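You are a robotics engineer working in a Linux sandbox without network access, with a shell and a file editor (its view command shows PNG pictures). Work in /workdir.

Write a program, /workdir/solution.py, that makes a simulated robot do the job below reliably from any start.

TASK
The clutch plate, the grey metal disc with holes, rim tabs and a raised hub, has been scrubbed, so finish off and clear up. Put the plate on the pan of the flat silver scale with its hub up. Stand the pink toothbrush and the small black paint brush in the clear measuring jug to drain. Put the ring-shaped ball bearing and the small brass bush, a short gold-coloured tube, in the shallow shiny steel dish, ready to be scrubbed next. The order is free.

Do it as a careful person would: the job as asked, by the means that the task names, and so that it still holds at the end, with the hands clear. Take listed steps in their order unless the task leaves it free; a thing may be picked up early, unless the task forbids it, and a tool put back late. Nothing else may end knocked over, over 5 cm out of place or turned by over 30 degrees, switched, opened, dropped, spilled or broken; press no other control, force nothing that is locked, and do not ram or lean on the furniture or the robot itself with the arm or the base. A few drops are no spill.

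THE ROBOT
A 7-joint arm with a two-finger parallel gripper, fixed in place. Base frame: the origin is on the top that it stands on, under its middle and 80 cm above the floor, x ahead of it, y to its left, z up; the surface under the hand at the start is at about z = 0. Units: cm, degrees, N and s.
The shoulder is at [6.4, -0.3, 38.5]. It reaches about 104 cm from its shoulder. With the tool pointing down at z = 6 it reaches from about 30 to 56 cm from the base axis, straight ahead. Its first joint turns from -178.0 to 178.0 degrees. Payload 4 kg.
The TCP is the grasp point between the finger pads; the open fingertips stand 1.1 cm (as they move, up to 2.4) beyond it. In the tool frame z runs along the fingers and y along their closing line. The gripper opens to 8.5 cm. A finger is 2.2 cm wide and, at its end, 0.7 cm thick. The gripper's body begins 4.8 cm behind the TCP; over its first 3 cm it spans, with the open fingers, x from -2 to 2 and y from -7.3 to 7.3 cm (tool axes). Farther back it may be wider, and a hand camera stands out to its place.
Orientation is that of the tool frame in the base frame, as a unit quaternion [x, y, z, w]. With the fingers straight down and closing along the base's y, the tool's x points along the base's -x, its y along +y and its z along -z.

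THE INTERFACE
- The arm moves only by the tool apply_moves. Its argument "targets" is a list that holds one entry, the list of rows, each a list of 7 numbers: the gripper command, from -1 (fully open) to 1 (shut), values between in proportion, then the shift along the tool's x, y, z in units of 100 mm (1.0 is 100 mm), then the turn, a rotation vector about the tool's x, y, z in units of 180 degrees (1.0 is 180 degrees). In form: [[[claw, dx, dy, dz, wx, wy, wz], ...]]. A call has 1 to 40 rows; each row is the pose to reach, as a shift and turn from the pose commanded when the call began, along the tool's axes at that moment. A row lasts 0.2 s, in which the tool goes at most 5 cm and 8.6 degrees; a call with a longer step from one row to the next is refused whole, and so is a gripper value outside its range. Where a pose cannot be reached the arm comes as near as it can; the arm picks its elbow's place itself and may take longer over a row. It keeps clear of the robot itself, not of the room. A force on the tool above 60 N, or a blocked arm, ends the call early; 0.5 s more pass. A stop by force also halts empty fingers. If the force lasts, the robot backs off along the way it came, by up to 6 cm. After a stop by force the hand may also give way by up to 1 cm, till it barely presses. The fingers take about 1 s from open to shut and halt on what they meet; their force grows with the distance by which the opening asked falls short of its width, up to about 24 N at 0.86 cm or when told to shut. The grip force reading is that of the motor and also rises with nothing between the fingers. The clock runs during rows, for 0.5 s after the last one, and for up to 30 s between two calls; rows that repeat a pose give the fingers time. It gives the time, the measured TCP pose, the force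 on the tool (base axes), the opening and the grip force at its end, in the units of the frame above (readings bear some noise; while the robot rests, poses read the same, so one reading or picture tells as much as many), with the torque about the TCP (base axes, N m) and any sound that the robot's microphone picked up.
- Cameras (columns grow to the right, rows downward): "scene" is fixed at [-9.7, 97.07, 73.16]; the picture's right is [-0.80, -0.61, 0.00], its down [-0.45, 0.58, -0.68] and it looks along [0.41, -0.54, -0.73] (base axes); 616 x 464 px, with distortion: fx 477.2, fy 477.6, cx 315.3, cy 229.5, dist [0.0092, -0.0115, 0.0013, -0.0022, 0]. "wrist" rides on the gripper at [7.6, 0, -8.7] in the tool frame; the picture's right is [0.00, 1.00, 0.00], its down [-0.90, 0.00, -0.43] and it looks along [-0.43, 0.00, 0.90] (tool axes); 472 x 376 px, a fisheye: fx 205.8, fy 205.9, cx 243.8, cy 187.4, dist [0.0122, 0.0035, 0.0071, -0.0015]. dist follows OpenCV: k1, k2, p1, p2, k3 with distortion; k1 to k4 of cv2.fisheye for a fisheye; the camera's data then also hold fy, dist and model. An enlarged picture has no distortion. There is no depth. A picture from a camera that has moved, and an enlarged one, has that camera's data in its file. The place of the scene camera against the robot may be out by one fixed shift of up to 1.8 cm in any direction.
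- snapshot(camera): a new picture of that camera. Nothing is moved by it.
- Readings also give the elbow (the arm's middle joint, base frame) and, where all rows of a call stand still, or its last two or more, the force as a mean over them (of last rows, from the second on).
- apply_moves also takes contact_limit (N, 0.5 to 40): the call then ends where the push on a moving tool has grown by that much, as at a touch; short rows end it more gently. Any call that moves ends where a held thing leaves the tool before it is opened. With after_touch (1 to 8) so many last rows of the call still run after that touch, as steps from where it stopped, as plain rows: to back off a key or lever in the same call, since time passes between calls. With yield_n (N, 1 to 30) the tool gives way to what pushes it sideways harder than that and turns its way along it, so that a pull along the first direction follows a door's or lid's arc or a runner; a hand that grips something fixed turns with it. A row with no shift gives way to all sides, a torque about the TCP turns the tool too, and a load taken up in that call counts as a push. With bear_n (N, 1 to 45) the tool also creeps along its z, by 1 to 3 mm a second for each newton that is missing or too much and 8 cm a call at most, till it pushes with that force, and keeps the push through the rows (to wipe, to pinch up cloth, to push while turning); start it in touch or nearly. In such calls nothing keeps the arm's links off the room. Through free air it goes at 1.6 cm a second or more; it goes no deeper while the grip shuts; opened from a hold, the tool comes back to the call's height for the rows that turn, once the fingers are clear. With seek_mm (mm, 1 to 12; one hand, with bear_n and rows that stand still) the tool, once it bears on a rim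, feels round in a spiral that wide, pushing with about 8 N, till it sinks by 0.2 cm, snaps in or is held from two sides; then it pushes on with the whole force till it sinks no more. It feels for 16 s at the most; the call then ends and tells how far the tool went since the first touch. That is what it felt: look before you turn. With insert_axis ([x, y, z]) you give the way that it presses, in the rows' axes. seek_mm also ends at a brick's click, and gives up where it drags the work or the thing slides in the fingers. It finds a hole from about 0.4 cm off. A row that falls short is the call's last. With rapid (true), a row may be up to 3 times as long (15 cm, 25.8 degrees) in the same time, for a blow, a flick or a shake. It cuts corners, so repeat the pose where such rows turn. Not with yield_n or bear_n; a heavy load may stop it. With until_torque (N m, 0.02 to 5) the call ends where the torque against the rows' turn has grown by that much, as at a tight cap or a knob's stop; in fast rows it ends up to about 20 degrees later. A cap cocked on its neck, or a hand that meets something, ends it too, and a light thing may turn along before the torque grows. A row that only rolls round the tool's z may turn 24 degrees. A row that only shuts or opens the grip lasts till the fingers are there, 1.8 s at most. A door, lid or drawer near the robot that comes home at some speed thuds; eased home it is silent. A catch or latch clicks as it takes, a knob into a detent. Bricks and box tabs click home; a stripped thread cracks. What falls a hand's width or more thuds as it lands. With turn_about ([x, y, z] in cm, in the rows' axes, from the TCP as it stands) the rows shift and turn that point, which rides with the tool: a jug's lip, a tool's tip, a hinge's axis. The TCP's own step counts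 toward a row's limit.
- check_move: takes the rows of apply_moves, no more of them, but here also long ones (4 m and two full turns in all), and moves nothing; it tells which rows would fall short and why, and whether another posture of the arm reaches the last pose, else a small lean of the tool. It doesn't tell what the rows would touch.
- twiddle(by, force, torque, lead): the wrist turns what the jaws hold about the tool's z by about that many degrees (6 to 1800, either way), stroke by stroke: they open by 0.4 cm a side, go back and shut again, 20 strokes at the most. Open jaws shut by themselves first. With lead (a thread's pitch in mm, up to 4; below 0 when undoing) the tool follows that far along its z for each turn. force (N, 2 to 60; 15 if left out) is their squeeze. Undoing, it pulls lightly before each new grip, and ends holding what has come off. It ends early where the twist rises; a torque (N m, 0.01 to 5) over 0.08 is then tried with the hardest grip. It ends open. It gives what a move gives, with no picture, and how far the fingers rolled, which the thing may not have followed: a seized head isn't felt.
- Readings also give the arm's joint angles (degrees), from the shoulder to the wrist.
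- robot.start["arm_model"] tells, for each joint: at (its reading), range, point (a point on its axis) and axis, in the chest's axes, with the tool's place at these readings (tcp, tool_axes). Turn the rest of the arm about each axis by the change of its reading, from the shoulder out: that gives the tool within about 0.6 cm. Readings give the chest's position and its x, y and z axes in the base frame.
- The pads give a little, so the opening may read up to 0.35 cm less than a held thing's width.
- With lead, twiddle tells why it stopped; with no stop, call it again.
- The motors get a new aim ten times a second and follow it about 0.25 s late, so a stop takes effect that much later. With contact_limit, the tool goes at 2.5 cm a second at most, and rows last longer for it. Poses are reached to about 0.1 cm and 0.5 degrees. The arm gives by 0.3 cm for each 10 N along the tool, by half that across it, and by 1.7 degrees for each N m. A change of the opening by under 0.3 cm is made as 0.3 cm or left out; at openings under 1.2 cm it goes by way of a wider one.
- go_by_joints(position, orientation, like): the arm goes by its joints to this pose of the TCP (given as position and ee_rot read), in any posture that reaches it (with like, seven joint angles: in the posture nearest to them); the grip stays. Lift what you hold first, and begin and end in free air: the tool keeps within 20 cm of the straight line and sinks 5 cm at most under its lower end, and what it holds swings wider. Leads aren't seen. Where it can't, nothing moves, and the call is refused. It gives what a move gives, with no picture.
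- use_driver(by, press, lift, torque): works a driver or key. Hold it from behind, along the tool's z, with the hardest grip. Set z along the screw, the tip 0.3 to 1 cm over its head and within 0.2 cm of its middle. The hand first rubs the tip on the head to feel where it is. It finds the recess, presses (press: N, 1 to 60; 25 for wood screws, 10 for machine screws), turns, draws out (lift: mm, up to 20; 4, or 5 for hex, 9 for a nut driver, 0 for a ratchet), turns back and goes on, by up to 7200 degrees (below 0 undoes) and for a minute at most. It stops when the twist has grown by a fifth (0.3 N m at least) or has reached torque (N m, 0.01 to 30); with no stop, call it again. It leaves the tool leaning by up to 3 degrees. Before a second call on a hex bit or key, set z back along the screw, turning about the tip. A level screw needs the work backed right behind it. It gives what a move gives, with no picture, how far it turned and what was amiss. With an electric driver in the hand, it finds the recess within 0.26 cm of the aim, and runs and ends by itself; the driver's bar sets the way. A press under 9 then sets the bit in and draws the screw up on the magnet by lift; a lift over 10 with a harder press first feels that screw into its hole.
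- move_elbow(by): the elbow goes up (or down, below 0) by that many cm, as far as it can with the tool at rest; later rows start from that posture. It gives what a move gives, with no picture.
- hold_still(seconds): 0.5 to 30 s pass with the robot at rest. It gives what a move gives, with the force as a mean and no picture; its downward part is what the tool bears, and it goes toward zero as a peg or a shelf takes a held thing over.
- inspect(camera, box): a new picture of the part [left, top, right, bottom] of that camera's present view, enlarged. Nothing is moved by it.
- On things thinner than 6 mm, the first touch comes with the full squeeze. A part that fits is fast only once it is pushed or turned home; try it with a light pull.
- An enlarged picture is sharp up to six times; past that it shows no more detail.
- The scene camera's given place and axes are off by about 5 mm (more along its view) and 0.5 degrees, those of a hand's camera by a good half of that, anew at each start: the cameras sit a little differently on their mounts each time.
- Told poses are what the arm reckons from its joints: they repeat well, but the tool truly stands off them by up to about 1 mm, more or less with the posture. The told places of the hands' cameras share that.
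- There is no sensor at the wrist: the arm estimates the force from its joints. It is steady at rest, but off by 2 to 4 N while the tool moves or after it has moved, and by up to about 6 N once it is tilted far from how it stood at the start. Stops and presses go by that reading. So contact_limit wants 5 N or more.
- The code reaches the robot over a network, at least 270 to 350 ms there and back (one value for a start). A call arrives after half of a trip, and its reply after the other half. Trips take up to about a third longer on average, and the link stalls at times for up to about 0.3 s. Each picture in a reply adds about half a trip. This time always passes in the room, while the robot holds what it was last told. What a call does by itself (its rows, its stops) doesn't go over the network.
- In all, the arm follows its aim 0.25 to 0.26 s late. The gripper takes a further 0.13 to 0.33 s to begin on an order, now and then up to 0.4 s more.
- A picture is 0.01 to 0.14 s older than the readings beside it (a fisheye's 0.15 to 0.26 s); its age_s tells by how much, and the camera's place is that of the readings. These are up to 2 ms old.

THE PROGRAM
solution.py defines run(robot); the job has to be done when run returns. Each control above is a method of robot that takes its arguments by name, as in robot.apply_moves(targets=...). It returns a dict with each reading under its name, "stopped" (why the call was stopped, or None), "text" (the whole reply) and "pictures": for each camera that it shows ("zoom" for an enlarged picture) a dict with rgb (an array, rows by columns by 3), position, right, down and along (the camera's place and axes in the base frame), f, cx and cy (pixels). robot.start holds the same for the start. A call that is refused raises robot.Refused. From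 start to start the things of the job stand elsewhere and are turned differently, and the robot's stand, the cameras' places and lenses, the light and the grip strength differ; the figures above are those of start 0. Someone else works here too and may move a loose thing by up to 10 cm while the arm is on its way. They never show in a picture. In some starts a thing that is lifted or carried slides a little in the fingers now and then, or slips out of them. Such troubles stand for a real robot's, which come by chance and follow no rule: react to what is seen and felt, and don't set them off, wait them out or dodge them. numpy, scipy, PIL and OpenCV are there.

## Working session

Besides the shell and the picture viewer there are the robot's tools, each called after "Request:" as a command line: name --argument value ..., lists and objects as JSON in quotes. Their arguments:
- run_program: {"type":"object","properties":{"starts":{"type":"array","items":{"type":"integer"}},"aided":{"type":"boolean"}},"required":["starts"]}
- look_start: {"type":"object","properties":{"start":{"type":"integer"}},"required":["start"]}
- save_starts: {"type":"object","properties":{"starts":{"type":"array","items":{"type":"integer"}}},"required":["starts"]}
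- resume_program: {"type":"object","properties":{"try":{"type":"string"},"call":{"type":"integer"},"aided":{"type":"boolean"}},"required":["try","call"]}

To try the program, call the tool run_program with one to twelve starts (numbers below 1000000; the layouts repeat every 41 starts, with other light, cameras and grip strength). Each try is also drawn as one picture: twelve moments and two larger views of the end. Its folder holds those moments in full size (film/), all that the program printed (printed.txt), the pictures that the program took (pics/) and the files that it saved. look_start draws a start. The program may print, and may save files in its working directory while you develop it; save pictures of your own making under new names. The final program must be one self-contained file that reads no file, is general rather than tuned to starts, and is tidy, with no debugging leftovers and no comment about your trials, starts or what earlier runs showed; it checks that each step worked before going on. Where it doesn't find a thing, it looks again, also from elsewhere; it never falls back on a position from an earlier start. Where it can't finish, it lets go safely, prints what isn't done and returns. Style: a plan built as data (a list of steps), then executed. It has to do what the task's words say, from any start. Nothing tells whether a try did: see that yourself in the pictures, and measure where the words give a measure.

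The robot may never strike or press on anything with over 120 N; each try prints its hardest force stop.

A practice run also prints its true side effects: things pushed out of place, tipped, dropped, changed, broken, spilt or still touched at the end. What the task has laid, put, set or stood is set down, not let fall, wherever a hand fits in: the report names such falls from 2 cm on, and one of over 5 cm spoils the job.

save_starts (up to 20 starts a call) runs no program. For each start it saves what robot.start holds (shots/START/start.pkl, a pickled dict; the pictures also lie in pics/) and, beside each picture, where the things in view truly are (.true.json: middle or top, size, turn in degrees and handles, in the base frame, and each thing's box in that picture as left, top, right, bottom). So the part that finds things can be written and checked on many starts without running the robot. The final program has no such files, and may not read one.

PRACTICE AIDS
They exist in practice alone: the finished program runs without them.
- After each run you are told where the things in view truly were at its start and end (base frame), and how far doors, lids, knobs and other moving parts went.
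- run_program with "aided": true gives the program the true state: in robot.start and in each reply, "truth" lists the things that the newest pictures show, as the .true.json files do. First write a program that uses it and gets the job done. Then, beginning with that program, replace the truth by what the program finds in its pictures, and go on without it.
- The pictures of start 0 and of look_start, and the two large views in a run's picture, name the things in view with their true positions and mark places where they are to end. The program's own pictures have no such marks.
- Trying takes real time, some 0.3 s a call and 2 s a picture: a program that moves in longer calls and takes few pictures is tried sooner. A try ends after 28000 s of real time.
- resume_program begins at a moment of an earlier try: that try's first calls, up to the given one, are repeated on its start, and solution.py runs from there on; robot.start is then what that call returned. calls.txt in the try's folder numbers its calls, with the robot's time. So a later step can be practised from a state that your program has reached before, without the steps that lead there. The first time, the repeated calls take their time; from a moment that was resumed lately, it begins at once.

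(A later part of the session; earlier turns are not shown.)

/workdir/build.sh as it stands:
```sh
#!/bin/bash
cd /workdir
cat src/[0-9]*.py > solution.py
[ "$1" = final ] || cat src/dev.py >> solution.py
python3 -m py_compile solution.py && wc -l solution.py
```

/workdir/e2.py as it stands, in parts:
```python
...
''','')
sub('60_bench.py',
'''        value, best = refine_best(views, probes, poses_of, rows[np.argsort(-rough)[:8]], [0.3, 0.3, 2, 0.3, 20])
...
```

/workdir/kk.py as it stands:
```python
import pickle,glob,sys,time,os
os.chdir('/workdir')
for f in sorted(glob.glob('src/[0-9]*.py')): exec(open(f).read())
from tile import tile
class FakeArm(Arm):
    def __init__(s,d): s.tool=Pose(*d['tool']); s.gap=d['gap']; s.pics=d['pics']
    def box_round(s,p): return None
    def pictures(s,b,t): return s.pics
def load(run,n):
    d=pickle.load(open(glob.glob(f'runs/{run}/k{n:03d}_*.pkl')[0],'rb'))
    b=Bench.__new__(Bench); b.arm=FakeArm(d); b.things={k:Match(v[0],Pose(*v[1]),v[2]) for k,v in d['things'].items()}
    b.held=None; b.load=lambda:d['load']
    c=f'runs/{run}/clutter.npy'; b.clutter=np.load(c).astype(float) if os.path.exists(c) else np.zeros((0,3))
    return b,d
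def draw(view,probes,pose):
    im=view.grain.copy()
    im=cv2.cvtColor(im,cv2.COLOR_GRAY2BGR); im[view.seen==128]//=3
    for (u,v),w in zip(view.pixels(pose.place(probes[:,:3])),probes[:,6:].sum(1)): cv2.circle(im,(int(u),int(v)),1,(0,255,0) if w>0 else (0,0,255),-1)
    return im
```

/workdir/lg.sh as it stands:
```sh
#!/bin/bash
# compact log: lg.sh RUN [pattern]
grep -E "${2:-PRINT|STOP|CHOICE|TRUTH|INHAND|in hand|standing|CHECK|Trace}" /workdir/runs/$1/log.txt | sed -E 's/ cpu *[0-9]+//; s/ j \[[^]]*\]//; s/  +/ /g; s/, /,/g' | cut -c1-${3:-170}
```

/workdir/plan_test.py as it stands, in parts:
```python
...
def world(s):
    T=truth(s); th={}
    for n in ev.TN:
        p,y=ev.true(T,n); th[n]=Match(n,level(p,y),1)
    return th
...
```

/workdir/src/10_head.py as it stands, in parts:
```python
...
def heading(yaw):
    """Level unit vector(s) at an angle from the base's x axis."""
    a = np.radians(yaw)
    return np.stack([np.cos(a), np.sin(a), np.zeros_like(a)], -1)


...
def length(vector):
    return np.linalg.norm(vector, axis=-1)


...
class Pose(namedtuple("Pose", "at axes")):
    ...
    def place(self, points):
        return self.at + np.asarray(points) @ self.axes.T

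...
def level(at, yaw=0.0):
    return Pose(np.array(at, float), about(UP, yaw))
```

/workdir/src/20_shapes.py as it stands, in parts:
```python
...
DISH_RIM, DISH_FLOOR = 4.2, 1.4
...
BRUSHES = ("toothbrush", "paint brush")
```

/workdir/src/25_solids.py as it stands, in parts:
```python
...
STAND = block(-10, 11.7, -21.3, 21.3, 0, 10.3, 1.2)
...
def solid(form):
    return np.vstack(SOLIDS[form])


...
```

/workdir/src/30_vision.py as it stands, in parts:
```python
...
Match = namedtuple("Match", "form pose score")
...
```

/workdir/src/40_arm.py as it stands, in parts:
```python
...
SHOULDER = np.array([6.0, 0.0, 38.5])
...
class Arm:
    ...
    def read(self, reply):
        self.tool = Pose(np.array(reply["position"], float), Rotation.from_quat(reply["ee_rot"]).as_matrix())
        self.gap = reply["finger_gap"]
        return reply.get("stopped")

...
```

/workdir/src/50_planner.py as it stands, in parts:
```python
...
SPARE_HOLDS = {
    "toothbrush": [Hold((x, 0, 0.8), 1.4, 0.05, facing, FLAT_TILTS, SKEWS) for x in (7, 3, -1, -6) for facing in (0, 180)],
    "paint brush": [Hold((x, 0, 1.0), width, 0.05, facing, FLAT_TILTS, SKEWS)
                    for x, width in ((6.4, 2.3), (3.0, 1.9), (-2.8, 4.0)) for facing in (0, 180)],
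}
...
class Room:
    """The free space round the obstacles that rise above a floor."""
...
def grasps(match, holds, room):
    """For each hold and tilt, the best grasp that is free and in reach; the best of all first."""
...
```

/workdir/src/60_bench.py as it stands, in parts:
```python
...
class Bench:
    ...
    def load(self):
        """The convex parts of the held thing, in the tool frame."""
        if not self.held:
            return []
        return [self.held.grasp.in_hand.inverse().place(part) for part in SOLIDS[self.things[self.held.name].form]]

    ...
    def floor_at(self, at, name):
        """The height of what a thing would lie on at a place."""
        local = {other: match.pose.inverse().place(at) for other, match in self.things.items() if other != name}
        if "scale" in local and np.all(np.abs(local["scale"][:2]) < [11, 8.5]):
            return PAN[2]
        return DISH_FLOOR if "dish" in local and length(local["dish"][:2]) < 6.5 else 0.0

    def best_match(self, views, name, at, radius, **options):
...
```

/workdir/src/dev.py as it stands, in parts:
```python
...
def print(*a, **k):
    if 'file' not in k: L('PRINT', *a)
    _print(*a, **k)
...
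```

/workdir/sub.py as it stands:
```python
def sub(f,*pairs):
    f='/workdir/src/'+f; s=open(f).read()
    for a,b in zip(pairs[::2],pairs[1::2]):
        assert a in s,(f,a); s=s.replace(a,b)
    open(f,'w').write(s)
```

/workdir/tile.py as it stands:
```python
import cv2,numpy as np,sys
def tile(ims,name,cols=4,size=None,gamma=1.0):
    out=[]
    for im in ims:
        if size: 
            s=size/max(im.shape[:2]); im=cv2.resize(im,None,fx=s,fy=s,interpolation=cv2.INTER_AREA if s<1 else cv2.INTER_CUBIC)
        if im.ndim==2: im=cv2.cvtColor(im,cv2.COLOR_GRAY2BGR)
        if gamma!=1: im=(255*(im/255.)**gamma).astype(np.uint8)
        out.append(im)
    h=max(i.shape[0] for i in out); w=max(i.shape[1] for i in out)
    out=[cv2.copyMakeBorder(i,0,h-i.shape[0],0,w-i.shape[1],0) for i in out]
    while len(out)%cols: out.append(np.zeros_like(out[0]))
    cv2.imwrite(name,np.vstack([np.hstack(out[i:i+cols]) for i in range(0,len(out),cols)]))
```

```bash
cd /workdir; grep -n -E "CHOICE bearing" runs/029_start106/log.txt | head -1; ./lg.sh 029_start106 "." 150 | awk '/CHOICE bearing/{f=1} /CHOICE plate/{f=0} f' | grep -v "route to" | head -90
```

```text
79:[124   565s cpu  94] CHOICE bearing final cost 0.45 tilt 10 at [-0.1, 0.1, 2.4] width 5.2
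[124 565s] CHOICE bearing final cost 0.45 tilt 10 at [-0.1,0.1,2.4] width 5.2
[126 576s] move 15 [59.4,38.0,12.4] gap 8.51 0N Fz 0.3 
[127 576s] match 14 r 1.5 bearing 0.53 at [60.7,37.6,0.0] yaw 0 | err [-0.4,0.49] yaw -52 z 5.0 tilt 0
[131 576s] match 15 r 12 bearing 0.55 at [60.6,37.7,0.0] yaw 0 | err [-0.45,0.59] yaw -52 z 5.0 tilt 0
[132 581s] move 4 [59.4,38.0,12.4] gap 7.64 0N Fz 0.2 
[133 582s] move 4 [59.8,38.2,6.8] gap 7.64 0N Fz -0.2 
[134 582s] match 16 r 1.5 bearing 0.38 at [60.4,37.8,0.0] yaw 0 | err [-0.7,0.74] yaw -52 z 5.0 tilt 0
[138 582s] match 17 r 12 bearing 0.42 at [60.4,37.8,0.0] yaw 0 | err [-0.68,0.71] yaw -52 z 5.0 tilt 0
[139 588s] move 7cl [60.2,37.9,4.3] gap 7.64 0N Fz -0.6 
[140 591s] move 11cl [60.6,38.0,2.9] gap 7.64 0N Fz 1.5 STOP stopped in row 11: the force on the tool changed by as much 
[141 592s] move 4 [59.8,38.2,6.8] gap 7.64 0N Fz 0.7 
[141 592s] PRINT Setback: the fingers met something above the bearing.
[143 596s] move 4 [59.8,38.2,6.8] gap 8.51 0N Fz 0.8 
[144 598s] move 6 [59.8,38.2,13.0] gap 8.51 0N Fz 0.9 
[145 600s] move 4 [59.8,38.2,13.0] gap 8.51 0N Fz 0.9 
[147 604s] move 15 [63.1,40.7,30.2] gap 8.51 0N Fz 0.3 
[148 604s] match 18 r 12 dish 0.88 at [65.8,42.7,0.0] yaw 0 | err [0.27,0.27] yaw -8 z 2.1 tilt 0
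[149 604s] match 19 r 1 bearing 0.71 at [60.8,36.7,0.0] yaw 0 | err [-0.3,-0.35] yaw -52 z 5.0 tilt 0
[149 604s] match 20 r 6 bearing 0.71 at [60.8,36.7,0.0] yaw 0 | err [-0.3,-0.35] yaw -52 z 5.0 tilt 0
[151 608s] move 7 [58.0,36.0,30.2] gap 8.51 0N Fz -0.5 
[152 608s] match 21 r 12 bearing 0.78 at [61.2,37.2,0.0] yaw 0 | err [0.12,0.09] yaw -52 z 5.0 tilt 0
[154 612s] move 7 [63.1,40.7,30.2] gap 8.51 0N Fz -0.5 
[155 612s] match 22 r 12 dish 0.88 at [65.8,42.7,0.0] yaw 0 | err [0.3,0.3] yaw -8 z 2.1 tilt 0
[156 612s] match 23 r 1 bearing 0.73 at [60.8,36.7,0.0] yaw 0 | err [-0.3,-0.35] yaw -52 z 5.0 tilt 0
[156 612s] match 24 r 6 bearing 0.73 at [60.8,36.7,0.0] yaw 0 | err [-0.3,-0.35] yaw -52 z 5.0 tilt 0
[156 612s] CHOICE bearing final cost 0.99 tilt 18 at [-0.2,0.2,2.5] width 5.2
[158 623s] move 19 [58.7,39.7,12.4] gap 8.51 0N Fz 1.5 
[159 623s] match 25 r 1.5 bearing 0.59 at [61.3,37.2,0.0] yaw 0 | err [0.2,0.06] yaw -52 z 5.0 tilt 0
[163 623s] match 26 r 12 bearing 0.62 at [61.2,36.9,0.0] yaw 0 | err [0.1,-0.24] yaw -52 z 5.0 tilt 0
[164 628s] move 4 [58.7,39.7,12.4] gap 7.64 0N Fz 1.4 
[165 630s] move 4 [60.0,38.1,7.0] gap 7.64 0N Fz -0.2 
[166 630s] match 27 r 1.5 bearing 0.46 at [61.0,37.9,0.0] yaw 0 | err [-0.13,0.84] yaw -52 z 5.0 tilt 0
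[170 630s] match 28 r 12 bearing 0.39 at [61.0,37.9,0.0] yaw 0 | err [-0.13,0.84] yaw -52 z 5.0 tilt 0
[172 638s] move 18 [58.7,35.1,30.2] gap 7.64 0N Fz -0.5 
[173 638s] match 29 r 12 bearing 0.77 at [61.2,37.2,0.0] yaw 0 | err [0.07,0.11] yaw -52 z 5.0 tilt 0
[173 638s] CHOICE bearing final cost 0.98 tilt 18 at [-0.2,0.2,2.5] width 5.2
[175 647s] move 18 [58.5,39.8,12.5] gap 7.64 0N Fz 0.0 
[176 647s] match 30 r 1.5 bearing 0.58 at [61.3,37.2,0.0] yaw 0 | err [0.22,0.06] yaw -52 z 5.0 tilt 0
[180 647s] match 31 r 12 bearing 0.58 at [61.4,37.2,0.0] yaw 0 | err [0.27,0.11] yaw -52 z 5.0 tilt 0
[181 652s] move 4 [58.5,39.8,12.5] gap 7.64 0N Fz -0.1 
[182 653s] move 4 [60.1,38.4,6.9] gap 7.64 0N Fz -0.9 
[183 653s] match 32 r 1.5 bearing 0.43 at [60.9,37.8,0.0] yaw 0 | err [-0.23,0.66] yaw -52 z 5.0 tilt 0
[187 653s] match 33 r 12 bearing 0.39 at [60.9,37.8,0.0] yaw 0 | err [-0.23,0.69] yaw -52 z 5.0 tilt 0
[188 659s] move 8cl [60.6,37.8,4.5] gap 7.64 0N Fz 0.4 
[189 662s] move 11cl [61.2,37.8,3.0] gap 7.64 0N Fz 3.0 STOP stopped in row 11: the force on the tool changed by as much 
[190 664s] move 4 [60.1,38.4,6.9] gap 7.64 0N Fz -1.3 
[190 664s] PRINT Setback: the fingers met something above the bearing.
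[192 668s] move 4 [60.1,38.4,6.9] gap 8.51 0N Fz -1.2 
[193 670s] move 6 [60.1,38.4,13.0] gap 8.51 0N Fz -0.5 
[194 672s] move 4 [60.1,38.4,13.0] gap 8.51 0N Fz -0.5 
[196 676s] move 19 [63.2,40.8,30.1] gap 8.51 0N Fz -0.1 
[197 676s] match 34 r 12 dish 0.88 at [65.8,42.7,0.0] yaw 0 | err [0.3,0.27] yaw -8 z 2.1 tilt 0
[198 676s] match 35 r 1 bearing 0.71 at [60.8,36.7,0.0] yaw 0 | err [-0.28,-0.35] yaw -52 z 5.0 tilt 0
[198 676s] match 36 r 6 bearing 0.71 at [60.8,36.7,0.0] yaw 0 | err [-0.28,-0.35] yaw -52 z 5.0 tilt 0
[200 681s] move 7 [58.8,35.4,30.2] gap 8.51 0N Fz -0.1 
[201 681s] match 37 r 12 bearing 0.79 at [61.1,37.2,0.0] yaw 0 | err [0.02,0.11] yaw -52 z 5.0 tilt 0
[203 684s] move 7 [63.1,40.7,30.2] gap 8.51 0N Fz -0.3 
[204 684s] match 38 r 12 dish 0.89 at [65.8,42.6,0.0] yaw 0 | err [0.27,0.25] yaw -8 z 2.1 tilt 0
[205 684s] match 39 r 1 bearing 0.71 at [60.8,36.8,0.0] yaw 0 | err [-0.28,-0.33] yaw -52 z 5.0 tilt 0
[205 684s] match 40 r 6 bearing 0.71 at [60.8,36.8,0.0] yaw 0 | err [-0.28,-0.33] yaw -52 z 5.0 tilt 0
[205 684s] CHOICE bearing final cost 0.55 tilt -12 at [0.1,-0.1,2.4] width 5.2
[207 694s] move 18 [62.8,35.6,12.4] gap 8.51 0N Fz -0.1 
[208 694s] match 41 r 1.5 bearing 0.23 at [59.3,38.4,0.0] yaw 0 | err [-1.78,1.31] yaw -52 z 5.0 tilt 0
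[212 694s] match 42 r 1 bearing 0.33 at [69.5,38.2,1.4] yaw 0 | err [8.42,1.11] yaw -52 z 5.0 tilt 0
[212 694s] match 43 r 12 bearing 0.33 at [69.5,38.2,1.4] yaw 0 | err [8.42,1.11] yaw -52 z 5.0 tilt 0
[214 702s] move 18 [58.6,35.4,30.3] gap 8.51 0N Fz -0.6 
[215 702s] match 44 r 12 bearing 0.78 at [61.2,37.1,0.0] yaw 0 | err [0.1,0.04] yaw -52 z 5.0 tilt 0
[215 702s] CHOICE bearing final cost 0.56 tilt -12 at [0.1,-0.1,2.4] width 5.2
[217 712s] move 18 [62.9,35.6,12.3] gap 8.51 0N Fz -1.1 
[218 712s] match 45 r 1.5 bearing 0.21 at [59.8,38.5,0.0] yaw 0 | err [-1.25,1.44] yaw -52 z 5.0 tilt 0
[222 712s] match 46 r 1 bearing 0.33 at [69.5,38.3,1.4] yaw 0 | err [8.42,1.21] yaw -52 z 5.0 tilt 0
[222 712s] match 47 r 12 bearing 0.33 at [69.5,38.3,1.4] yaw 0 | err [8.42,1.21] yaw -52 z 5.0 tilt 0
[223 717s] move 4 [62.9,35.6,12.3] gap 7.64 0N Fz -1.0 
[224 719s] move 4 [62.0,36.3,6.9] gap 7.64 0N Fz -0.7 
[225 719s] match 48 r 1 bearing 0.12 at [63.0,38.1,1.4] yaw 0 | err [1.92,0.99] yaw -52 z 5.0 tilt 0
[225 719s] match 49 r 1.5 bearing 0.12 at [63.0,38.1,1.4] yaw 0 | err [1.92,0.99] yaw -52 z 5.0 tilt 0
[229 719s] match 50 r 12 bearing 0.32 at [57.2,40.7,0.0] yaw 0 | err [-3.9,3.61] yaw -52 z 5.0 tilt 0
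[230 725s] move 8cl [61.6,36.7,4.3] gap 7.64 0N Fz -0.5 
[231 728s] move 10cl [61.6,37.0,2.9] gap 7.73 2N Fz 3.9 
[231 728s] TRUTH moved ball bearing [61.1,37.1,4.9] -> [61.6,37.6,4.9] yaw 52.0 53.0 tilt 2
[232 730s] move 4 [61.9,37.3,3.6] gap 5.15 39N Fz 13.9 
[233 732s] move 5 [61.5,35.9,5.7] gap 5.15 38N Fz -3.2 INHAND [-0.25,0.03,3.0] tilt 5/1
[233 732s] PRINT Setback: the arm stopped short (None).
[235 735s] move 3 [61.5,36.0,7.7] gap 5.15 38N Fz -2.1 INHAND [-0.25,-0.09,3.03] tilt 5/1
[237 739s] move 12 [57.7,14.2,5.0] gap 5.15 38N Fz -1.4 INHAND [-0.23,-0.07,2.98] tilt 4/0
[238 742s] move 13cl [57.7,14.2,2.3] gap 5.15 38N Fz -0.6 INHAND [-0.33,-0.01,2.97] tilt 3/0
[239 744s] move 4 [57.7,14.2,2.3] gap 6.47 0N Fz -0.2 INHAND [-0.27,0.03,0.17] tilt 0/0
[240 747s] move 7 [57.8,14.3,10.3] gap 6.47 0N Fz -0.1 
[241 749s] move 4 [57.8,14.3,10.2] gap 8.48 0N Fz 0.0 
[243 753s] move 14 [54.7,13.4,30.3] gap 8.48 0N Fz -0.9 
```

```bash
cd /workdir && python3 - <<'E'
from sub import sub
sub('60_bench.py',
'''        return DISH_FLOOR if "dish" in local and length(local["dish"][:2]) < 6.5 else 0.0
''','''        outside_dish = length(local["dish"][:2]) - 6.7 if "dish" in local else np.inf
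        if abs(outside_dish) < solid(name)[:, 1].max() - 0.8:
            return DISH_RIM
        return DISH_FLOOR if outside_dish < 0 else 0.0
''')
E
cat > e9.py <<'E'
exec(open('kk.py').read())
for n in (14,16,19,20,21,25,27,41,45,48):
    b,d=load('029_start106',n)
    at,r=d['extra']; true=np.array(d['truth']['ball bearing']['centre'])
    if d['what']=='near': at=true*[1,1,0]+[0.2,0.2,4.2]
    views=b.views(None,0)
    m=b.best_match(views,'bearing',np.array(at),r)
    print(n,d['what'],r,round(m.score,2),m.pose.at.round(2),true)
E
python3 e9.py
```

```text
14 near 1.5 0.9 [61.28 37.    4.2 ] [61.1 37.1  5. ]
16 near 1.5 0.8 [61.3  36.95  4.2 ] [61.1 37.1  5. ]
19 look 1 0.87 [61.4 37.4  4.2] [61.1 37.1  5. ]
20 look 6 0.87 [61.4 37.4  4.2] [61.1 37.1  5. ]
21 look 12 0.94 [61.35 37.39  4.2 ] [61.1 37.1  5. ]
25 near 1.5 0.96 [61.2 37.   4.2] [61.1 37.1  5. ]
27 near 1.5 0.83 [61.25 36.93  4.2 ] [61.1 37.1  5. ]
41 near 1.5 0.66 [61.3  36.85  4.2 ] [61.1 37.1  5. ]
45 near 1.5 0.66 [61.28 36.88  4.2 ] [61.1 37.1  5. ]
48 near 1 0.48 [61.35 36.78  4.2 ] [61.1 37.1  5. ]
```

```bash
cd /workdir && ./build.sh
```

```text
1401 solution.py
```

Request:
run_program --starts '[74,106,63,68,72,103,66]' --aided true

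```text
start 74: the program ran to its end; ended at 657 s after 333 calls; force stops 0; side effects: none; picture: runs/030_start74/film.png
truly, at the start (base frame, cm): clutch plate middle [39.8, 41.9, 1.7], turned 79.0 degrees; parts scale pan top [44.8, 60.0, 1.8], turned -90.0 degrees; toothbrush middle [44.1, 21.9, 0.7], turned 125.0 degrees; measuring jug middle [27.2, 18.4, 7.3], turned -98.0 degrees; oil brush middle [61.3, 26.4, 0.7], turned -122.0 degrees; ball bearing middle [21.2, 41.4, 0.8], turned 74.0 degrees; bolt dish middle [18.0, 65.1, 2.1], turned -109.0 degrees; brass bush middle [26.9, 38.3, 1.1], turned 50.0 degrees
truly, at the end (base frame, cm): clutch plate middle [45.1, 59.8, 3.5], turned 94.0 degrees; parts scale pan top [44.8, 60.0, 1.8], turned -90.0 degrees; toothbrush middle [27.2, 21.0, 8.6], turned 166.0 degrees; measuring jug middle [27.2, 18.4, 7.3], turned -98.0 degrees; oil brush middle [24.7, 19.8, 8.7], turned 1.0 degrees; ball bearing middle [18.3, 66.9, 2.2], turned 89.0 degrees; bolt dish middle [18.0, 65.1, 2.1], turned -109.0 degrees; brass bush middle [17.6, 61.5, 2.5], turned -10.0 degrees
truly, parts that move: parts scale tare button slides from 0 (shut) to 2 (open) mm: -0 at the start, -0 to -0 on the way, -0 at the end
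Done: put the brass bush in the steel dish
Done: put the ball bearing in the steel dish
Done: put the clutch plate on the scale's pan, hub up
Done: stand the paint brush in the jug
Done: stand the toothbrush in the jug

start 106: the program ran to its end; ended at 743 s after 413 calls; force stops 0; side effects: none; picture: runs/030_start106/film.png
truly, at the start (base frame, cm): clutch plate middle [71.1, 3.8, 1.7], turned -49.0 degrees; parts scale pan top [81.2, 17.8, 1.8], turned -135.0 degrees; toothbrush middle [53.7, -8.6, 0.7], turned 80.0 degrees; measuring jug middle [32.2, -8.8, 7.3], turned -135.0 degrees; oil brush middle [69.3, -18.8, 0.7], turned 96.0 degrees; ball bearing middle [45.4, 18.0, 0.8], turned 56.0 degrees; bolt dish middle [65.5, 42.4, 2.1], turned 8.0 degrees; brass bush middle [42.2, 1.1, 1.1], turned 84.0 degrees
truly, at the end (base frame, cm): clutch plate middle [80.9, 17.9, 3.5], turned -36.0 degrees; parts scale pan top [81.2, 17.8, 1.8], turned -135.0 degrees; toothbrush middle [32.5, -8.1, 8.5], turned 173.0 degrees; measuring jug middle [32.2, -8.8, 7.3], turned -135.0 degrees; oil brush middle [31.2, -9.5, 8.7], turned 31.0 degrees; ball bearing middle [67.0, 43.3, 2.2], turned 54.0 degrees; bolt dish middle [65.5, 42.4, 2.1], turned 8.0 degrees; brass bush middle [62.8, 40.3, 2.2], turned 120.0 degrees
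truly, parts that move: parts scale tare button slides from 0 (shut) to 2 (open) mm: -0 at the start, -0 to -0 on the way, -0 at the end
Setback: the arm stopped short (stopped in row 16: the held thing left the tool; the commanded pose is now the measured one).
Setback: the arm stopped short (stopped in row 5: the held thing left the tool; the commanded pose is now the measured one).
Setback: the arm stopped short (stopped in row 6: the held thing left the tool; the commanded pose is now the measured one).
Done: put the brass bush in the steel dish
Done: put the ball bearing in the steel dish
Done: put the clutch plate on the scale's pan, hub up
Done: stand the paint brush in the jug
Done: stand the toothbrush in the jug

start 63: the program ran to its end; ended at 712 s after 386 calls; force stops 0; side effects: none; picture: runs/030_start63/film.png
truly, at the start (base frame, cm): clutch plate middle [45.8, 40.5, 1.7], turned -132.0 degrees; parts scale pan top [44.8, 60.0, 1.8], turned -90.0 degrees; toothbrush middle [44.1, 21.9, 0.7], turned 125.0 degrees; measuring jug middle [29.0, 6.5, 7.3], turned -90.0 degrees; oil brush middle [63.6, 24.8, 0.7], turned 85.0 degrees; ball bearing middle [16.9, 39.7, 0.8], turned -107.0 degrees; bolt dish middle [17.9, 60.3, 2.1], turned -77.0 degrees; brass bush middle [30.3, 25.1, 1.1], turned 124.0 degrees
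truly, at the end (base frame, cm): clutch plate middle [45.1, 59.0, 3.5], turned -113.0 degrees; parts scale pan top [44.8, 60.0, 1.8], turned -90.0 degrees; toothbrush middle [29.1, 8.7, 8.5], turned 124.0 degrees; measuring jug middle [29.0, 6.5, 7.3], turned -90.0 degrees; oil brush middle [26.3, 7.9, 8.7], turned 0.0 degrees; ball bearing middle [17.9, 61.3, 2.2], turned -92.0 degrees; bolt dish middle [17.9, 60.3, 2.1], turned -77.0 degrees; brass bush middle [16.9, 56.4, 2.5], turned 154.0 degrees
truly, parts that move: parts scale tare button slides from 0 (shut) to 2 (open) mm: -0 at the start, -0 to -0 on the way, -0 at the end
Done: put the brass bush in the steel dish
Done: put the ball bearing in the steel dish
Done: put the clutch plate on the scale's pan, hub up
Done: stand the paint brush in the jug
Done: stand the toothbrush in the jug

start 68: the program ran to its end; ended at 639 s after 355 calls; force stops 0; side effects: none; picture: runs/030_start68/film.png
truly, at the start (base frame, cm): clutch plate middle [61.7, -5.8, 1.7], turned 56.0 degrees; parts scale pan top [74.1, 10.8, 1.8], turned -135.0 degrees; toothbrush middle [46.6, -15.7, 0.7], turned 80.0 degrees; measuring jug middle [29.5, -9.7, 7.3], turned -114.0 degrees; oil brush middle [73.6, -16.6, 0.7], turned -102.0 degrees; ball bearing middle [46.9, 12.9, 0.8], turned -94.0 degrees; bolt dish middle [55.4, 28.5, 2.1], turned 77.0 degrees; brass bush middle [39.9, 15.9, 1.1], turned -177.0 degrees
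truly, at the end (base frame, cm): clutch plate middle [73.8, 11.0, 3.5], turned 71.0 degrees; parts scale pan top [74.1, 10.8, 1.8], turned -135.0 degrees; toothbrush middle [32.2, -7.5, 8.5], turned 88.0 degrees; measuring jug middle [29.5, -9.7, 7.3], turned -114.0 degrees; oil brush middle [28.5, -6.5, 8.6], turned -60.0 degrees; ball bearing middle [56.2, 29.4, 2.2], turned -105.0 degrees; bolt dish middle [55.4, 28.5, 2.1], turned 77.0 degrees; brass bush middle [52.0, 26.9, 2.5], turned 179.0 degrees
truly, parts that move: parts scale tare button slides from 0 (shut) to 2 (open) mm: -0 at the start, -0 to -0 on the way, -0 at the end
Setback: the arm stopped short (stopped in row 5: the held thing left the tool; the commanded pose is now the measured one).
Done: put the brass bush in the steel dish
Done: put the ball bearing in the steel dish
Done: put the clutch plate on the scale's pan, hub up
Done: stand the paint brush in the jug
Done: stand the toothbrush in the jug

start 72: the program crashed; ended at 1454 s after 801 calls; force stops 0; side effects: none; picture: runs/030_start72/film.png
truly, at the start (base frame, cm): clutch plate middle [36.3, 48.2, 1.7], turned -84.0 degrees; parts scale pan top [44.8, 70.0, 1.8], turned -90.0 degrees; toothbrush middle [44.1, 31.9, 0.7], turned 125.0 degrees; measuring jug middle [29.0, 16.5, 7.3], turned -90.0 degrees; oil brush middle [62.9, 38.8, 0.7], turned -62.0 degrees; ball bearing middle [18.5, 55.6, 0.8], turned -27.0 degrees; bolt dish middle [19.0, 68.8, 2.1], turned 97.0 degrees; brass bush middle [26.3, 41.6, 1.1], turned 105.0 degrees
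truly, at the end (base frame, cm): clutch plate middle [44.8, 69.9, 3.5], turned -84.0 degrees; parts scale pan top [44.8, 70.0, 1.8], turned -90.0 degrees; toothbrush middle [28.8, 18.0, 8.5], turned 145.0 degrees; measuring jug middle [29.1, 16.2, 7.3], turned -93.0 degrees; oil brush middle [22.9, 21.4, 0.7], turned 61.0 degrees; ball bearing middle [19.2, 70.9, 2.2], turned -11.0 degrees; bolt dish middle [19.0, 68.8, 2.1], turned 97.0 degrees; brass bush middle [18.5, 65.2, 2.5], turned 178.0 degrees; fan cowl middle [43.9, 0.0, 2.3], turned -60.0 degrees
truly, parts that move: parts scale tare button slides from 0 (shut) to 2 (open) mm: -0 at the start, -0 to -0 on the way, -0 at the end
Setback: the paint brush is not seen in the fingers.
Setback: there is no way to grasp the paint brush.
Setback: there is no way to grasp the paint brush.
Setback: there is no way to grasp the paint brush.
Setback: there is no way to grasp the paint brush.
Setback: there is no way to grasp the paint brush.
Setback: there is no way to grasp the paint brush.
Setback: there is no way to grasp the paint brush.
Setback: there is no way to grasp the paint brush.
Setback: there is no way to grasp the paint brush.
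Traceback (most recent call last):
  File "solution.py", line 1400, in run
    try: _run(_Spy(robot))
         ~~~~^^^^^^^^^^^^^
  File "solution.py", line 1303, in run
    done = [job.carry_out(step, last_look) for step in PLAN]
            ~~~~~~~~~~~~~^^^^^^^^^^^^^^^^^
  File "solution.py", line 1274, in carry_out
    if (look_first or not {step.thing, step.target} <= set(self.things)) and self.seek(step):
                                                                             ~~~~~~~~~^^^^^^
  File "solution.py", line 1259, in seek
    if self.is_done(step):
       ~~~~~~~~~~~~^^^^^^
  File "solution.py", line 1252, in is_done
    match = step.check(self.bench, step)
  File "solution.py", line 1054, in stands_in_the_jug
    views += bench.views(bench.arm.box_round(jug.place(cone(6, 0, 9, 20, 3))), 190, {"toothbrush"} - {step.thing})
             ~~~~~~~~~~~^^^^^^^^^^^^^^^^^^^^^^^^^^^^^^^^^^^^^^^^^^^^^^^^^^^^^^^^^^^^^^^^^^^^^^^^^^^^^^^^^^^^^^^^^^
  File "solution.py", line 1366, in g
    r = f(self, *a, **k); show(self, r, a, k, n0); return r
  File "solution.py", line 873, in views
    return [View(picture, blockers) for picture in self.arm.pictures(box, tile)]
                                                   ~~~~~~~~~~~~~~~~~^^^^^^^^^^^
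  File "solution.py", line 586, in pictures
    return [self.robot.inspect(camera="wrist", box=box)["pictures"]["zoom"] for box in boxes]
            ~~~~~~~~~~~~~~~~~~^^^^^^^^^^^^^^^^^^^^^^^^^
  File "solution.py", line 1354, in f
    if _S['calls'] > 800 or time.time() - _T0 > 2700: raise SystemError('development guard: too long')
                                                      ^^^^^^^^^^^^^^^^^^^^^^^^^^^^^^^^^^^^^^^^^^^^^^^^
SystemError: development guard: too long

start 103: the program ran to its end; ended at 748 s after 414 calls; force stops 0; side effects: none; picture: runs/030_start103/film.png
truly, at the start (base frame, cm): clutch plate middle [65.1, 7.6, 1.7], turned 99.0 degrees; parts scale pan top [81.2, 17.8, 1.8], turned -135.0 degrees; toothbrush middle [53.7, -8.6, 0.7], turned 80.0 degrees; measuring jug middle [36.6, -5.4, 7.3], turned 51.0 degrees; oil brush middle [78.2, -8.3, 0.7], turned -122.0 degrees; ball bearing middle [45.3, 12.7, 0.8], turned 180.0 degrees; bolt dish middle [68.2, 41.8, 2.1], turned 161.0 degrees; brass bush middle [57.7, 25.5, 1.1], turned -75.0 degrees; exhaust stub middle [70.6, -35.4, 7.5], turned -135.0 degrees; fan cowl middle [31.1, -31.1, 2.3], turned -105.0 degrees; 14 mm T wrench middle [67.0, -49.9, 21.1], turned -135.0 degrees
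truly, at the end (base frame, cm): clutch plate middle [80.9, 18.0, 3.5], turned 114.0 degrees; parts scale pan top [81.2, 17.8, 1.8], turned -135.0 degrees; toothbrush middle [35.1, -6.1, 8.6], turned 105.0 degrees; measuring jug middle [36.6, -5.4, 7.3], turned 51.0 degrees; oil brush middle [33.9, -5.2, 8.5], turned -27.0 degrees; ball bearing middle [69.9, 42.9, 2.2], turned -173.0 degrees; bolt dish middle [68.2, 41.8, 2.1], turned 161.0 degrees; brass bush middle [65.2, 39.9, 2.5], turned -62.0 degrees
truly, parts that move: parts scale tare button slides from 0 (shut) to 2 (open) mm: -0 at the start, -0 to -0 on the way, -0 at the end
Setback: the arm stopped short (stopped in row 10: the held thing left the tool; the commanded pose is now the measured one).
Setback: the arm stopped short (stopped in row 6: the held thing left the tool; the commanded pose is now the measured one).
Done: put the brass bush in the steel dish
Done: put the ball bearing in the steel dish
Done: put the clutch plate on the scale's pan, hub up
Done: stand the paint brush in the jug
Done: stand the toothbrush in the jug

start 66: the program ran to its end; ended at 560 s after 313 calls; force stops 0; side effects: none; picture: runs/030_start66/film.png
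truly, at the start (base frame, cm): clutch plate middle [34.3, 51.8, 1.7], turned -77.0 degrees; parts scale pan top [44.8, 70.0, 1.8], turned -90.0 degrees; toothbrush middle [44.1, 31.9, 0.7], turned 125.0 degrees; measuring jug middle [29.0, 16.5, 7.3], turned -90.0 degrees; oil brush middle [61.2, 61.5, 0.7], turned 81.0 degrees; ball bearing middle [21.4, 54.3, 0.8], turned 139.0 degrees; bolt dish middle [18.5, 77.3, 2.1], turned -164.0 degrees; brass bush middle [35.7, 38.9, 1.1], turned 12.0 degrees; exhaust stub middle [75.0, 24.9, 7.5], turned -90.0 degrees; 14 mm T wrench middle [82.7, 12.1, 21.1], turned -90.0 degrees; fan cowl middle [43.9, 0.0, 2.3], turned -60.0 degrees
truly, at the end (base frame, cm): clutch plate middle [44.8, 69.9, 3.5], turned -78.0 degrees; parts scale pan top [44.8, 70.0, 1.8], turned -90.0 degrees; toothbrush middle [27.8, 21.5, 9.7], turned 125.0 degrees; measuring jug middle [29.0, 16.5, 7.3], turned -90.0 degrees; oil brush middle [29.2, 15.1, 8.8], turned 92.0 degrees; ball bearing middle [18.4, 79.0, 2.2], turned 154.0 degrees; bolt dish middle [18.5, 77.3, 2.1], turned -164.0 degrees; brass bush middle [18.1, 73.8, 2.5], turned 86.0 degrees
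truly, parts that move: parts scale tare button slides from 0 (shut) to 2 (open) mm: -0 at the start, -0 to -0 on the way, -0 at the end
Done: put the brass bush in the steel dish
Done: put the ball bearing in the steel dish
Done: put the clutch plate on the scale's pan, hub up
Done: stand the paint brush in the jug
Done: stand the toothbrush in the jug
```

```bash
cd /workdir; ./lg.sh 030_start72 "." 160 | awk '/CHOICE paint/{f=1} f' | grep -v "route to" | head -60
```

```text
[204 349s] CHOICE paint brush STAGING cost 0.45 tilt 0 at [-2.8,0.0,2.4] width 4.0
[206 369s] move 14 [54.2,50.5,20.6] gap 8.53 0N Fz 1.2 
[207 372s] move 13 [63.8,36.1,12.3] gap 8.53 0N Fz 1.5 
[209 372s] match 28 r 1.5 paint brush 0.59 at [62.5,39.0,0.0] yaw 118 | err [-0.37,0.23] yaw 0 z 0.7 tilt 0
[210 376s] move 4 [63.8,36.1,12.4] gap 6.43 0N Fz 1.6 
[211 377s] move 4 [63.8,36.6,6.9] gap 6.43 0N Fz 0.4 
[215 377s] match 29 r 1.5 paint brush 0.64 at [62.6,39.0,0.0] yaw 118 | err [-0.34,0.23] yaw 0 z 0.7 tilt 0
[216 382s] move 7cl [63.8,36.6,4.4] gap 6.43 0N Fz 1.2 
[217 386s] move 11cl [63.9,36.6,2.4] gap 6.43 0N Fz 1.0 
[218 388s] move 4 [63.9,36.6,2.4] gap 4.08 37N Fz 1.4 
[219 390s] move 5 [63.8,36.5,6.9] gap 4.08 37N Fz -0.8 INHAND [-0.33,-0.04,-0.03] tilt 0/0
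[221 395s] move 18 [38.7,49.5,5.0] gap 4.08 37N Fz 0.6 INHAND [-0.32,-0.01,0.02] tilt 0/0
[222 398s] move 13cl [38.6,49.4,2.4] gap 4.08 37N Fz 2.9 INHAND [-0.43,-0.02,0.03] tilt 0/0
[223 400s] move 4 [38.6,49.2,2.3] gap 5.36 0N Fz 0.9 INHAND [-0.43,-0.04,0.13] tilt 0/0
[224 402s] move 7 [38.5,49.3,10.4] gap 5.36 0N Fz 0.4 
[225 405s] move 4 [38.5,49.3,10.4] gap 8.53 0N Fz 0.4 
[225 405s] CHOICE paint brush final cost 0.06 tilt 30 at [7.4,-0.0,2.8] width 2.3
[227 416s] move 9 [24.8,41.4,12.8] gap 8.53 0N Fz 0.0 
[228 416s] match 30 r 1.5 paint brush 0.73 at [36.3,47.8,0.0] yaw -151 | err [-0.21,-0.32] yaw -1 z 0.7 tilt 0
[229 419s] move 4 [24.8,41.4,12.8] gap 4.72 0N Fz -0.1 
[230 420s] move 4 [27.5,42.9,7.2] gap 4.72 0N Fz -0.1 
[234 420s] match 31 r 1.5 paint brush 0.79 at [36.3,47.8,0.0] yaw -151 | err [-0.16,-0.32] yaw -1 z 0.7 tilt 0
[235 425s] move 8cl [28.8,43.6,4.7] gap 4.72 0N Fz 0.4 
[236 428s] move 12cl [29.8,44.2,2.9] gap 4.72 0N Fz 0.0 
[237 431s] move 4 [29.8,44.2,2.8] gap 2.44 38N Fz 0.1 
[238 433s] move 6 [27.6,42.9,7.2] gap 2.44 38N Fz 0.1 INHAND [-0.4,-0.24,-0.1] tilt 1/0
[240 433s] in hand 32 ([0.0,-0.02,0.0],[0.0,-0.0,1.5])
[242 450s] move 15 [29.4,36.2,37.2] gap 2.44 38N Fz 1.1 INHAND [-0.38,-0.17,-0.16] tilt 20/19
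[243 453s] move 15 [28.1,17.9,36.1] gap 2.36 38N Fz 1.7 INHAND [-0.47,0.02,-0.28] tilt 78/77
[245 453s] match 33 r 1.5 jug 0.37 at [28.6,17.9,0.0] yaw -91 | err [-0.43,-0.14] yaw -1 z 7.3 tilt 0
[247 453s] match 34 r 12 jug 0.55 at [28.6,17.9,0.0] yaw -93 | err [-0.36,-0.14] yaw -3 z 7.3 tilt 0
[249 453s] PRINT Setback: the paint brush is not seen in the fingers.
[251 468s] move 4 [28.1,17.9,36.1] gap 1.28 0N Fz 2.0 INHAND [-25.97,-3.67,-10.84] tilt 0/77
[252 469s] move 3 [28.1,17.9,36.1] gap 1.28 0N Fz 2.0 
[253 472s] move 4 [28.1,17.9,36.1] gap 8.53 0N Fz 2.1 
[255 476s] move 17 [28.9,18.2,36.7] gap 8.53 0N Fz 1.1 
[259 476s] match 35 r 12 jug 0.53 at [29.0,17.5,0.0] yaw -93 | err [-0.21,-0.23] yaw -0 z 7.3 tilt 0
[261 486s] move 8 [34.5,6.1,36.7] gap 8.53 0N Fz 0.9 
[264 490s] move 12 [19.5,26.1,36.6] gap 8.53 0N Fz 0.9 
[265 490s] standing 36 paint brush 0.19 at [31.3,22.2,9.1] yaw 101 lean 7 | err [8.41,0.83] yaw -140 z 0.7 tilt 0
[267 496s] move 11 [40.1,26.0,38.9] gap 8.53 0N Fz 0.7 
[268 496s] standing 37 paint brush 0.17 at [31.0,22.3,9.1] yaw 100 lean 7 | err [8.15,0.88] yaw -141 z 0.7 tilt 0
[270 501s] move 9 [28.0,18.6,31.1] gap 8.53 0N Fz 1.1 
[274 501s] match 38 r 12 paint brush 0.33 at [22.5,21.0,0.0] yaw -119 | err [-0.36,-0.43] yaw 0 z 0.7 tilt 0
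[276 509s] move 7 [31.8,12.6,31.1] gap 8.53 0N Fz 1.1 
[280 509s] match 39 r 12 paint brush 0.28 at [22.5,21.1,0.0] yaw -118 | err [-0.43,-0.33] yaw 1 z 0.7 tilt 0
[281 517s] move 6 [31.8,12.6,46.0] gap 8.53 0N Fz 0.5 
[284 522s] move 9 [51.6,8.9,45.9] gap 8.53 0N Fz 0.0 
[290 528s] move 8 [48.5,19.0,45.8] gap 8.53 0N Fz 0.0 
[296 534s] move 8 [43.2,28.0,45.9] gap 8.53 0N Fz -0.9 
[302 539s] move 8 [35.8,35.8,45.8] gap 8.53 0N Fz 1.3 
[308 545s] move 8 [27.1,41.5,45.8] gap 8.53 0N Fz 1.7 
[314 550s] move 8 [17.1,45.2,46.0] gap 8.53 0N Fz 0.5 
[320 555s] move 8 [6.8,46.5,45.9] gap 8.53 0N Fz 0.9 
[326 561s] move 10 [6.0,28.4,41.4] gap 8.53 0N Fz 1.2 
[330 565s] move 7 [15.6,26.7,41.4] gap 8.53 0N Fz -0.4 
[334 569s] move 7 [24.2,21.8,41.4] gap 8.53 0N Fz 0.4 
[338 573s] move 7 [30.6,14.3,41.4] gap 8.53 0N Fz 0.8 
[342 577s] move 7 [33.9,5.0,41.4] gap 8.53 0N Fz -0.6 
[346 604s] move 11 [23.5,22.4,31.1] gap 8.53 0N Fz -0.2 
```

View /workdir/runs/030_start72/film.png

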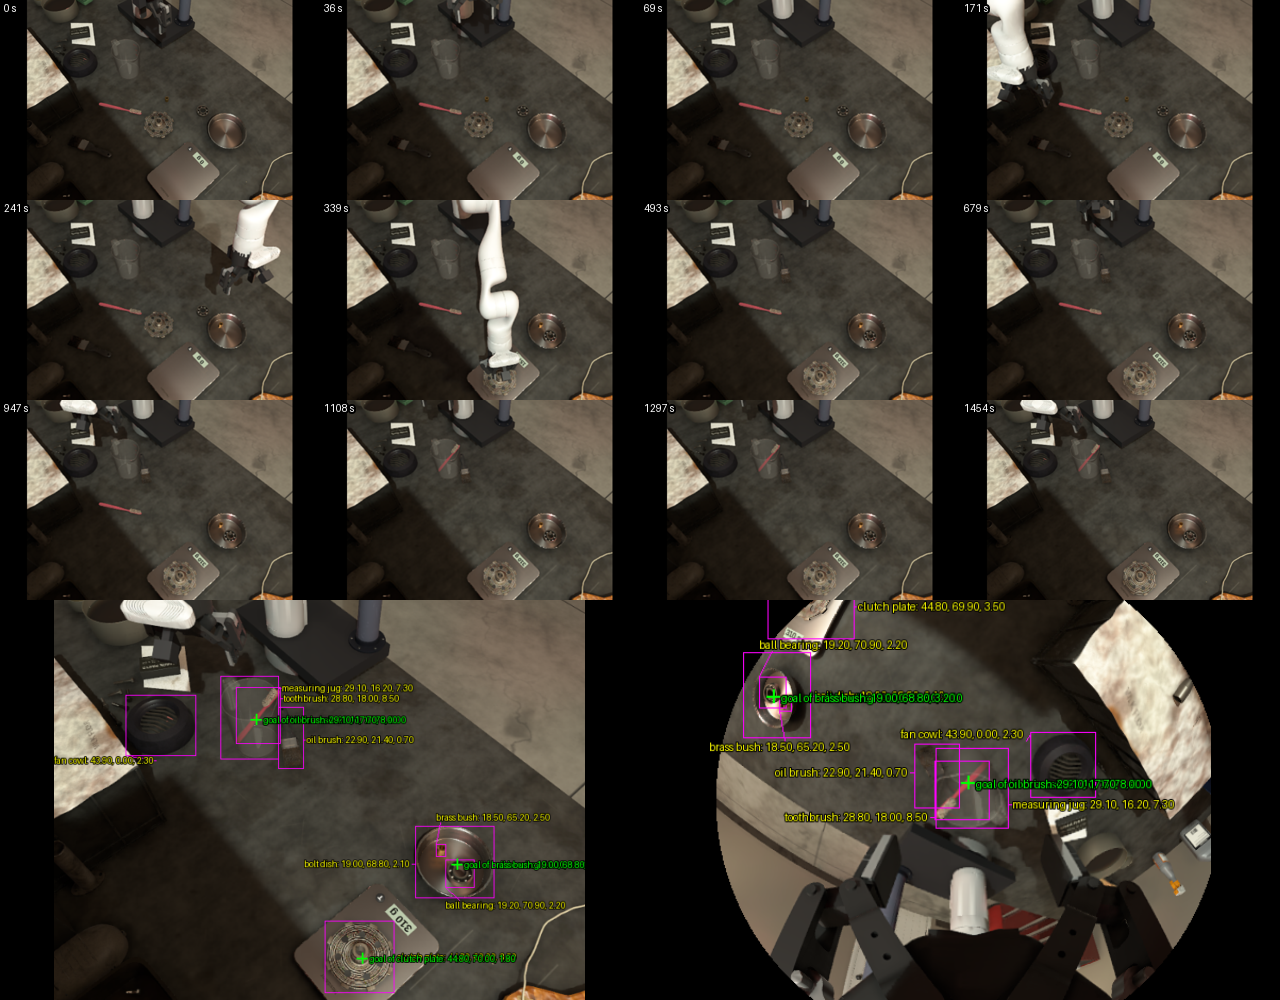

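```bash
cd /workdir && ./lg.sh 030_start72 "match .* paint brush|survey|PRINT|  paint" 150 | sed -n '7,32p'; cat moved_test.py
```

```text
[234 420s] match 31 r 1.5 paint brush 0.79 at [36.3,47.8,0.0] yaw -151 | err [-0.16,-0.32] yaw -1 z 0.7 tilt 0
[249 453s] PRINT Setback: the paint brush is not seen in the fingers.
[274 501s] match 38 r 12 paint brush 0.33 at [22.5,21.0,0.0] yaw -119 | err [-0.36,-0.43] yaw 0 z 0.7 tilt 0
[280 509s] match 39 r 12 paint brush 0.28 at [22.5,21.1,0.0] yaw -118 | err [-0.43,-0.33] yaw 1 z 0.7 tilt 0
[350 604s] match 40 r 12 paint brush 0.58 at [22.6,20.9,0.0] yaw -119 | err [-0.3,-0.46] yaw 0 z 0.7 tilt 0
[350 604s] survey (['paint brush'],) clutter 13532
[350 604s] paint brush 0.58 at [22.6,20.9,0.0] yaw -119 | err [-0.3,-0.46] yaw 0 z 0.7 tilt 0
[365 630s] PRINT Setback: there is no way to grasp the paint brush.
[390 679s] match 47 r 12 paint brush 0.57 at [22.6,20.9,0.0] yaw -119 | err [-0.32,-0.46] yaw 0 z 0.7 tilt 0
[405 706s] PRINT Setback: there is no way to grasp the paint brush.
[430 753s] match 54 r 12 paint brush 0.58 at [22.6,21.0,0.0] yaw -119 | err [-0.27,-0.43] yaw 0 z 0.7 tilt 0
[445 781s] PRINT Setback: there is no way to grasp the paint brush.
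[470 831s] match 61 r 12 paint brush 0.57 at [22.6,21.0,0.0] yaw -119 | err [-0.27,-0.43] yaw 0 z 0.7 tilt 0
[485 860s] PRINT Setback: there is no way to grasp the paint brush.
[510 906s] match 68 r 12 paint brush 0.56 at [22.6,20.9,0.0] yaw -119 | err [-0.27,-0.46] yaw 0 z 0.7 tilt 0
[525 934s] PRINT Setback: there is no way to grasp the paint brush.
[550 982s] match 75 r 12 paint brush 0.56 at [22.7,21.0,0.0] yaw -119 | err [-0.25,-0.43] yaw 0 z 0.7 tilt 0
[648 1168s] match 96 r 12 paint brush 0.56 at [22.6,21.0,0.0] yaw -119 | err [-0.3,-0.43] yaw 0 z 0.7 tilt 0
[663 1197s] PRINT Setback: there is no way to grasp the paint brush.
[688 1241s] match 103 r 12 paint brush 0.56 at [22.6,20.9,0.0] yaw -119 | err [-0.27,-0.46] yaw 0 z 0.7 tilt 0
[703 1267s] PRINT Setback: there is no way to grasp the paint brush.
[728 1315s] match 110 r 12 paint brush 0.55 at [22.6,20.9,0.0] yaw -119 | err [-0.3,-0.46] yaw 0 z 0.7 tilt 0
[743 1343s] PRINT Setback: there is no way to grasp the paint brush.
[768 1389s] match 117 r 12 paint brush 0.56 at [22.6,21.0,0.0] yaw -119 | err [-0.3,-0.43] yaw 0 z 0.7 tilt 0
[783 1416s] PRINT Setback: there is no way to grasp the paint brush.
from plan_test import *
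import itertools
def foot(m): return m.pose.place(solid(m.form))[:,:2]
def trial(seed):
    rng=np.random.default_rng(seed); s=int(rng.integers(41)); th=world(s); C2=th['scale'].pose.place(C)
    k=int(rng.integers(5)); step=PLAN[k]; n=step.thing
    for st in PLAN[:k]: del th[st.thing]
    form='lying bush' if n=='bush' and rng.random()<.4 else n
    others={o:foot(m) for o,m in th.items() if o!=n}; others['clutter']=C2[:,:2]; others['stand']=STAND[:,:2]
    trees={o:cKDTree(p) for o,p in others.items()}
    for _ in range(60):
        m=Match(form,level(th[n].pose.at+rng.uniform(4,10)*heading(rng.uniform(0,360)),th[n].pose.yaw+rng.uniform(-180,180)*(1 if 'brush' not in n else .25)),1)
        f=foot(m); g={o:t.query(f)[0].min() for o,t in trees.items()}; o=min(g,key=g.get)
        ins=any(length(m.pose.at-th[q].pose.at)<7 for q in ('dish','jug','scale'))
        if .45<g[o]<1.5 and not ins: break
    else: return
    j=Job.__new__(Job); b=j.bench=Bench.__new__(Bench); j.arm=b.arm=SimArm(); j.blocked=[]; w=world(s); j.known_places=[w[q].pose.at for q in w if q in HOLDS]
    th[n]=m; j.things=b.things=th; b.held=None; b.clutter=C2
    t0=time.time(); c=next(j.choices(step),None)
    if c:
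        G,fin=c; tool=m.pose.then(G.at_pick); r=b.room(n).left(hand(G.opening),[backed_off(tool,h) for h in np.arange(0,10,.5)])
    print(seed,s,form,'by',o,f'{g[o]:.1f} r{length((m.pose.at-SHOULDER)[:2]):.0f}',f"{'final' if fin else 'stage'} c{G.cost:.1f} t{np.degrees(np.arcsin(G.in_hand.axes[2,0])):.0f} room {r:.1f}" if c else 'NONE',f'{time.time()-t0:.0f}s',flush=True)
if __name__=='__main__':
    for i in eval(sys.argv[1]): trial(i)
```

```bash
cd /workdir && cat > cov.py <<'E'
from plan_test import *
def case(seed):
    rng=np.random.default_rng(seed); s=int(rng.integers(41)); th=world(s); C2=th['scale'].pose.place(C)
    n=BRUSHES[seed%2]
    obs=np.vstack([th['jug'].pose.place(solid('jug')),C2,STAND]); low=cKDTree(obs[obs[:,2]<2.2][:,:2])
    while True:
        m=Match(n,level(th['jug'].pose.at+rng.uniform(6,15)*heading(rng.uniform(0,360)),rng.uniform(-180,180)),1)
        f=m.pose.place(solid(n))[:,:2]
        if low.query(f)[0].min()>0.45 and length(f-th['jug'].pose.at[:2]).min()>5 and not ((f[:,0]<12)&(abs(f[:,1])<21.5)).any(): break
    return s,m,Room(obs),th
def first(m,holds,room):
    for h in holds:
        g=grasps(m,[h],room)
        if g: return h,g[0]
if __name__=='__main__':
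  bad=[]
  for seed in eval(sys.argv[1]):
    s,m,room,th=case(seed); t=time.time()
    g=first(m,SPARE_HOLDS[m.form],room)
    if not g: bad.append(seed); print(seed,s,m.form,(m.pose.at-th['jug'].pose.at)[:2].round(0),'r',length((m.pose.at-SHOULDER)[:2]).round(0),'yaw',round(m.pose.yaw),f'{time.time()-t:.0f}s',flush=True)
  print(len(bad),bad)
E
time python3 cov.py "range(100)"
```

```text
5 27 paint brush [-13.  -1.] r 15.0 yaw -77 0s
11 5 paint brush [-12.  -1.] r 41.0 yaw 114 1s
12 25 toothbrush [-4. -7.] r 22.0 yaw 161 1s
13 36 paint brush [ 3. -8.] r 27.0 yaw -150 0s
21 12 paint brush [ -3. -11.] r 31.0 yaw -148 2s
24 15 toothbrush [-5. -6.] r 20.0 yaw -22 1s
65 7 paint brush [-8.  8.] r 26.0 yaw -98 1s
67 32 paint brush [-7. -1.] r 24.0 yaw -73 0s
90 26 toothbrush [-12.  -1.] r 18.0 yaw -29 0s
93 39 paint brush [  1. -10.] r 37.0 yaw -168 1s
10 [5, 11, 12, 13, 21, 24, 65, 67, 90, 93]
real	0m26.158s
user	0m26.051s
sys	0m0.152s
```

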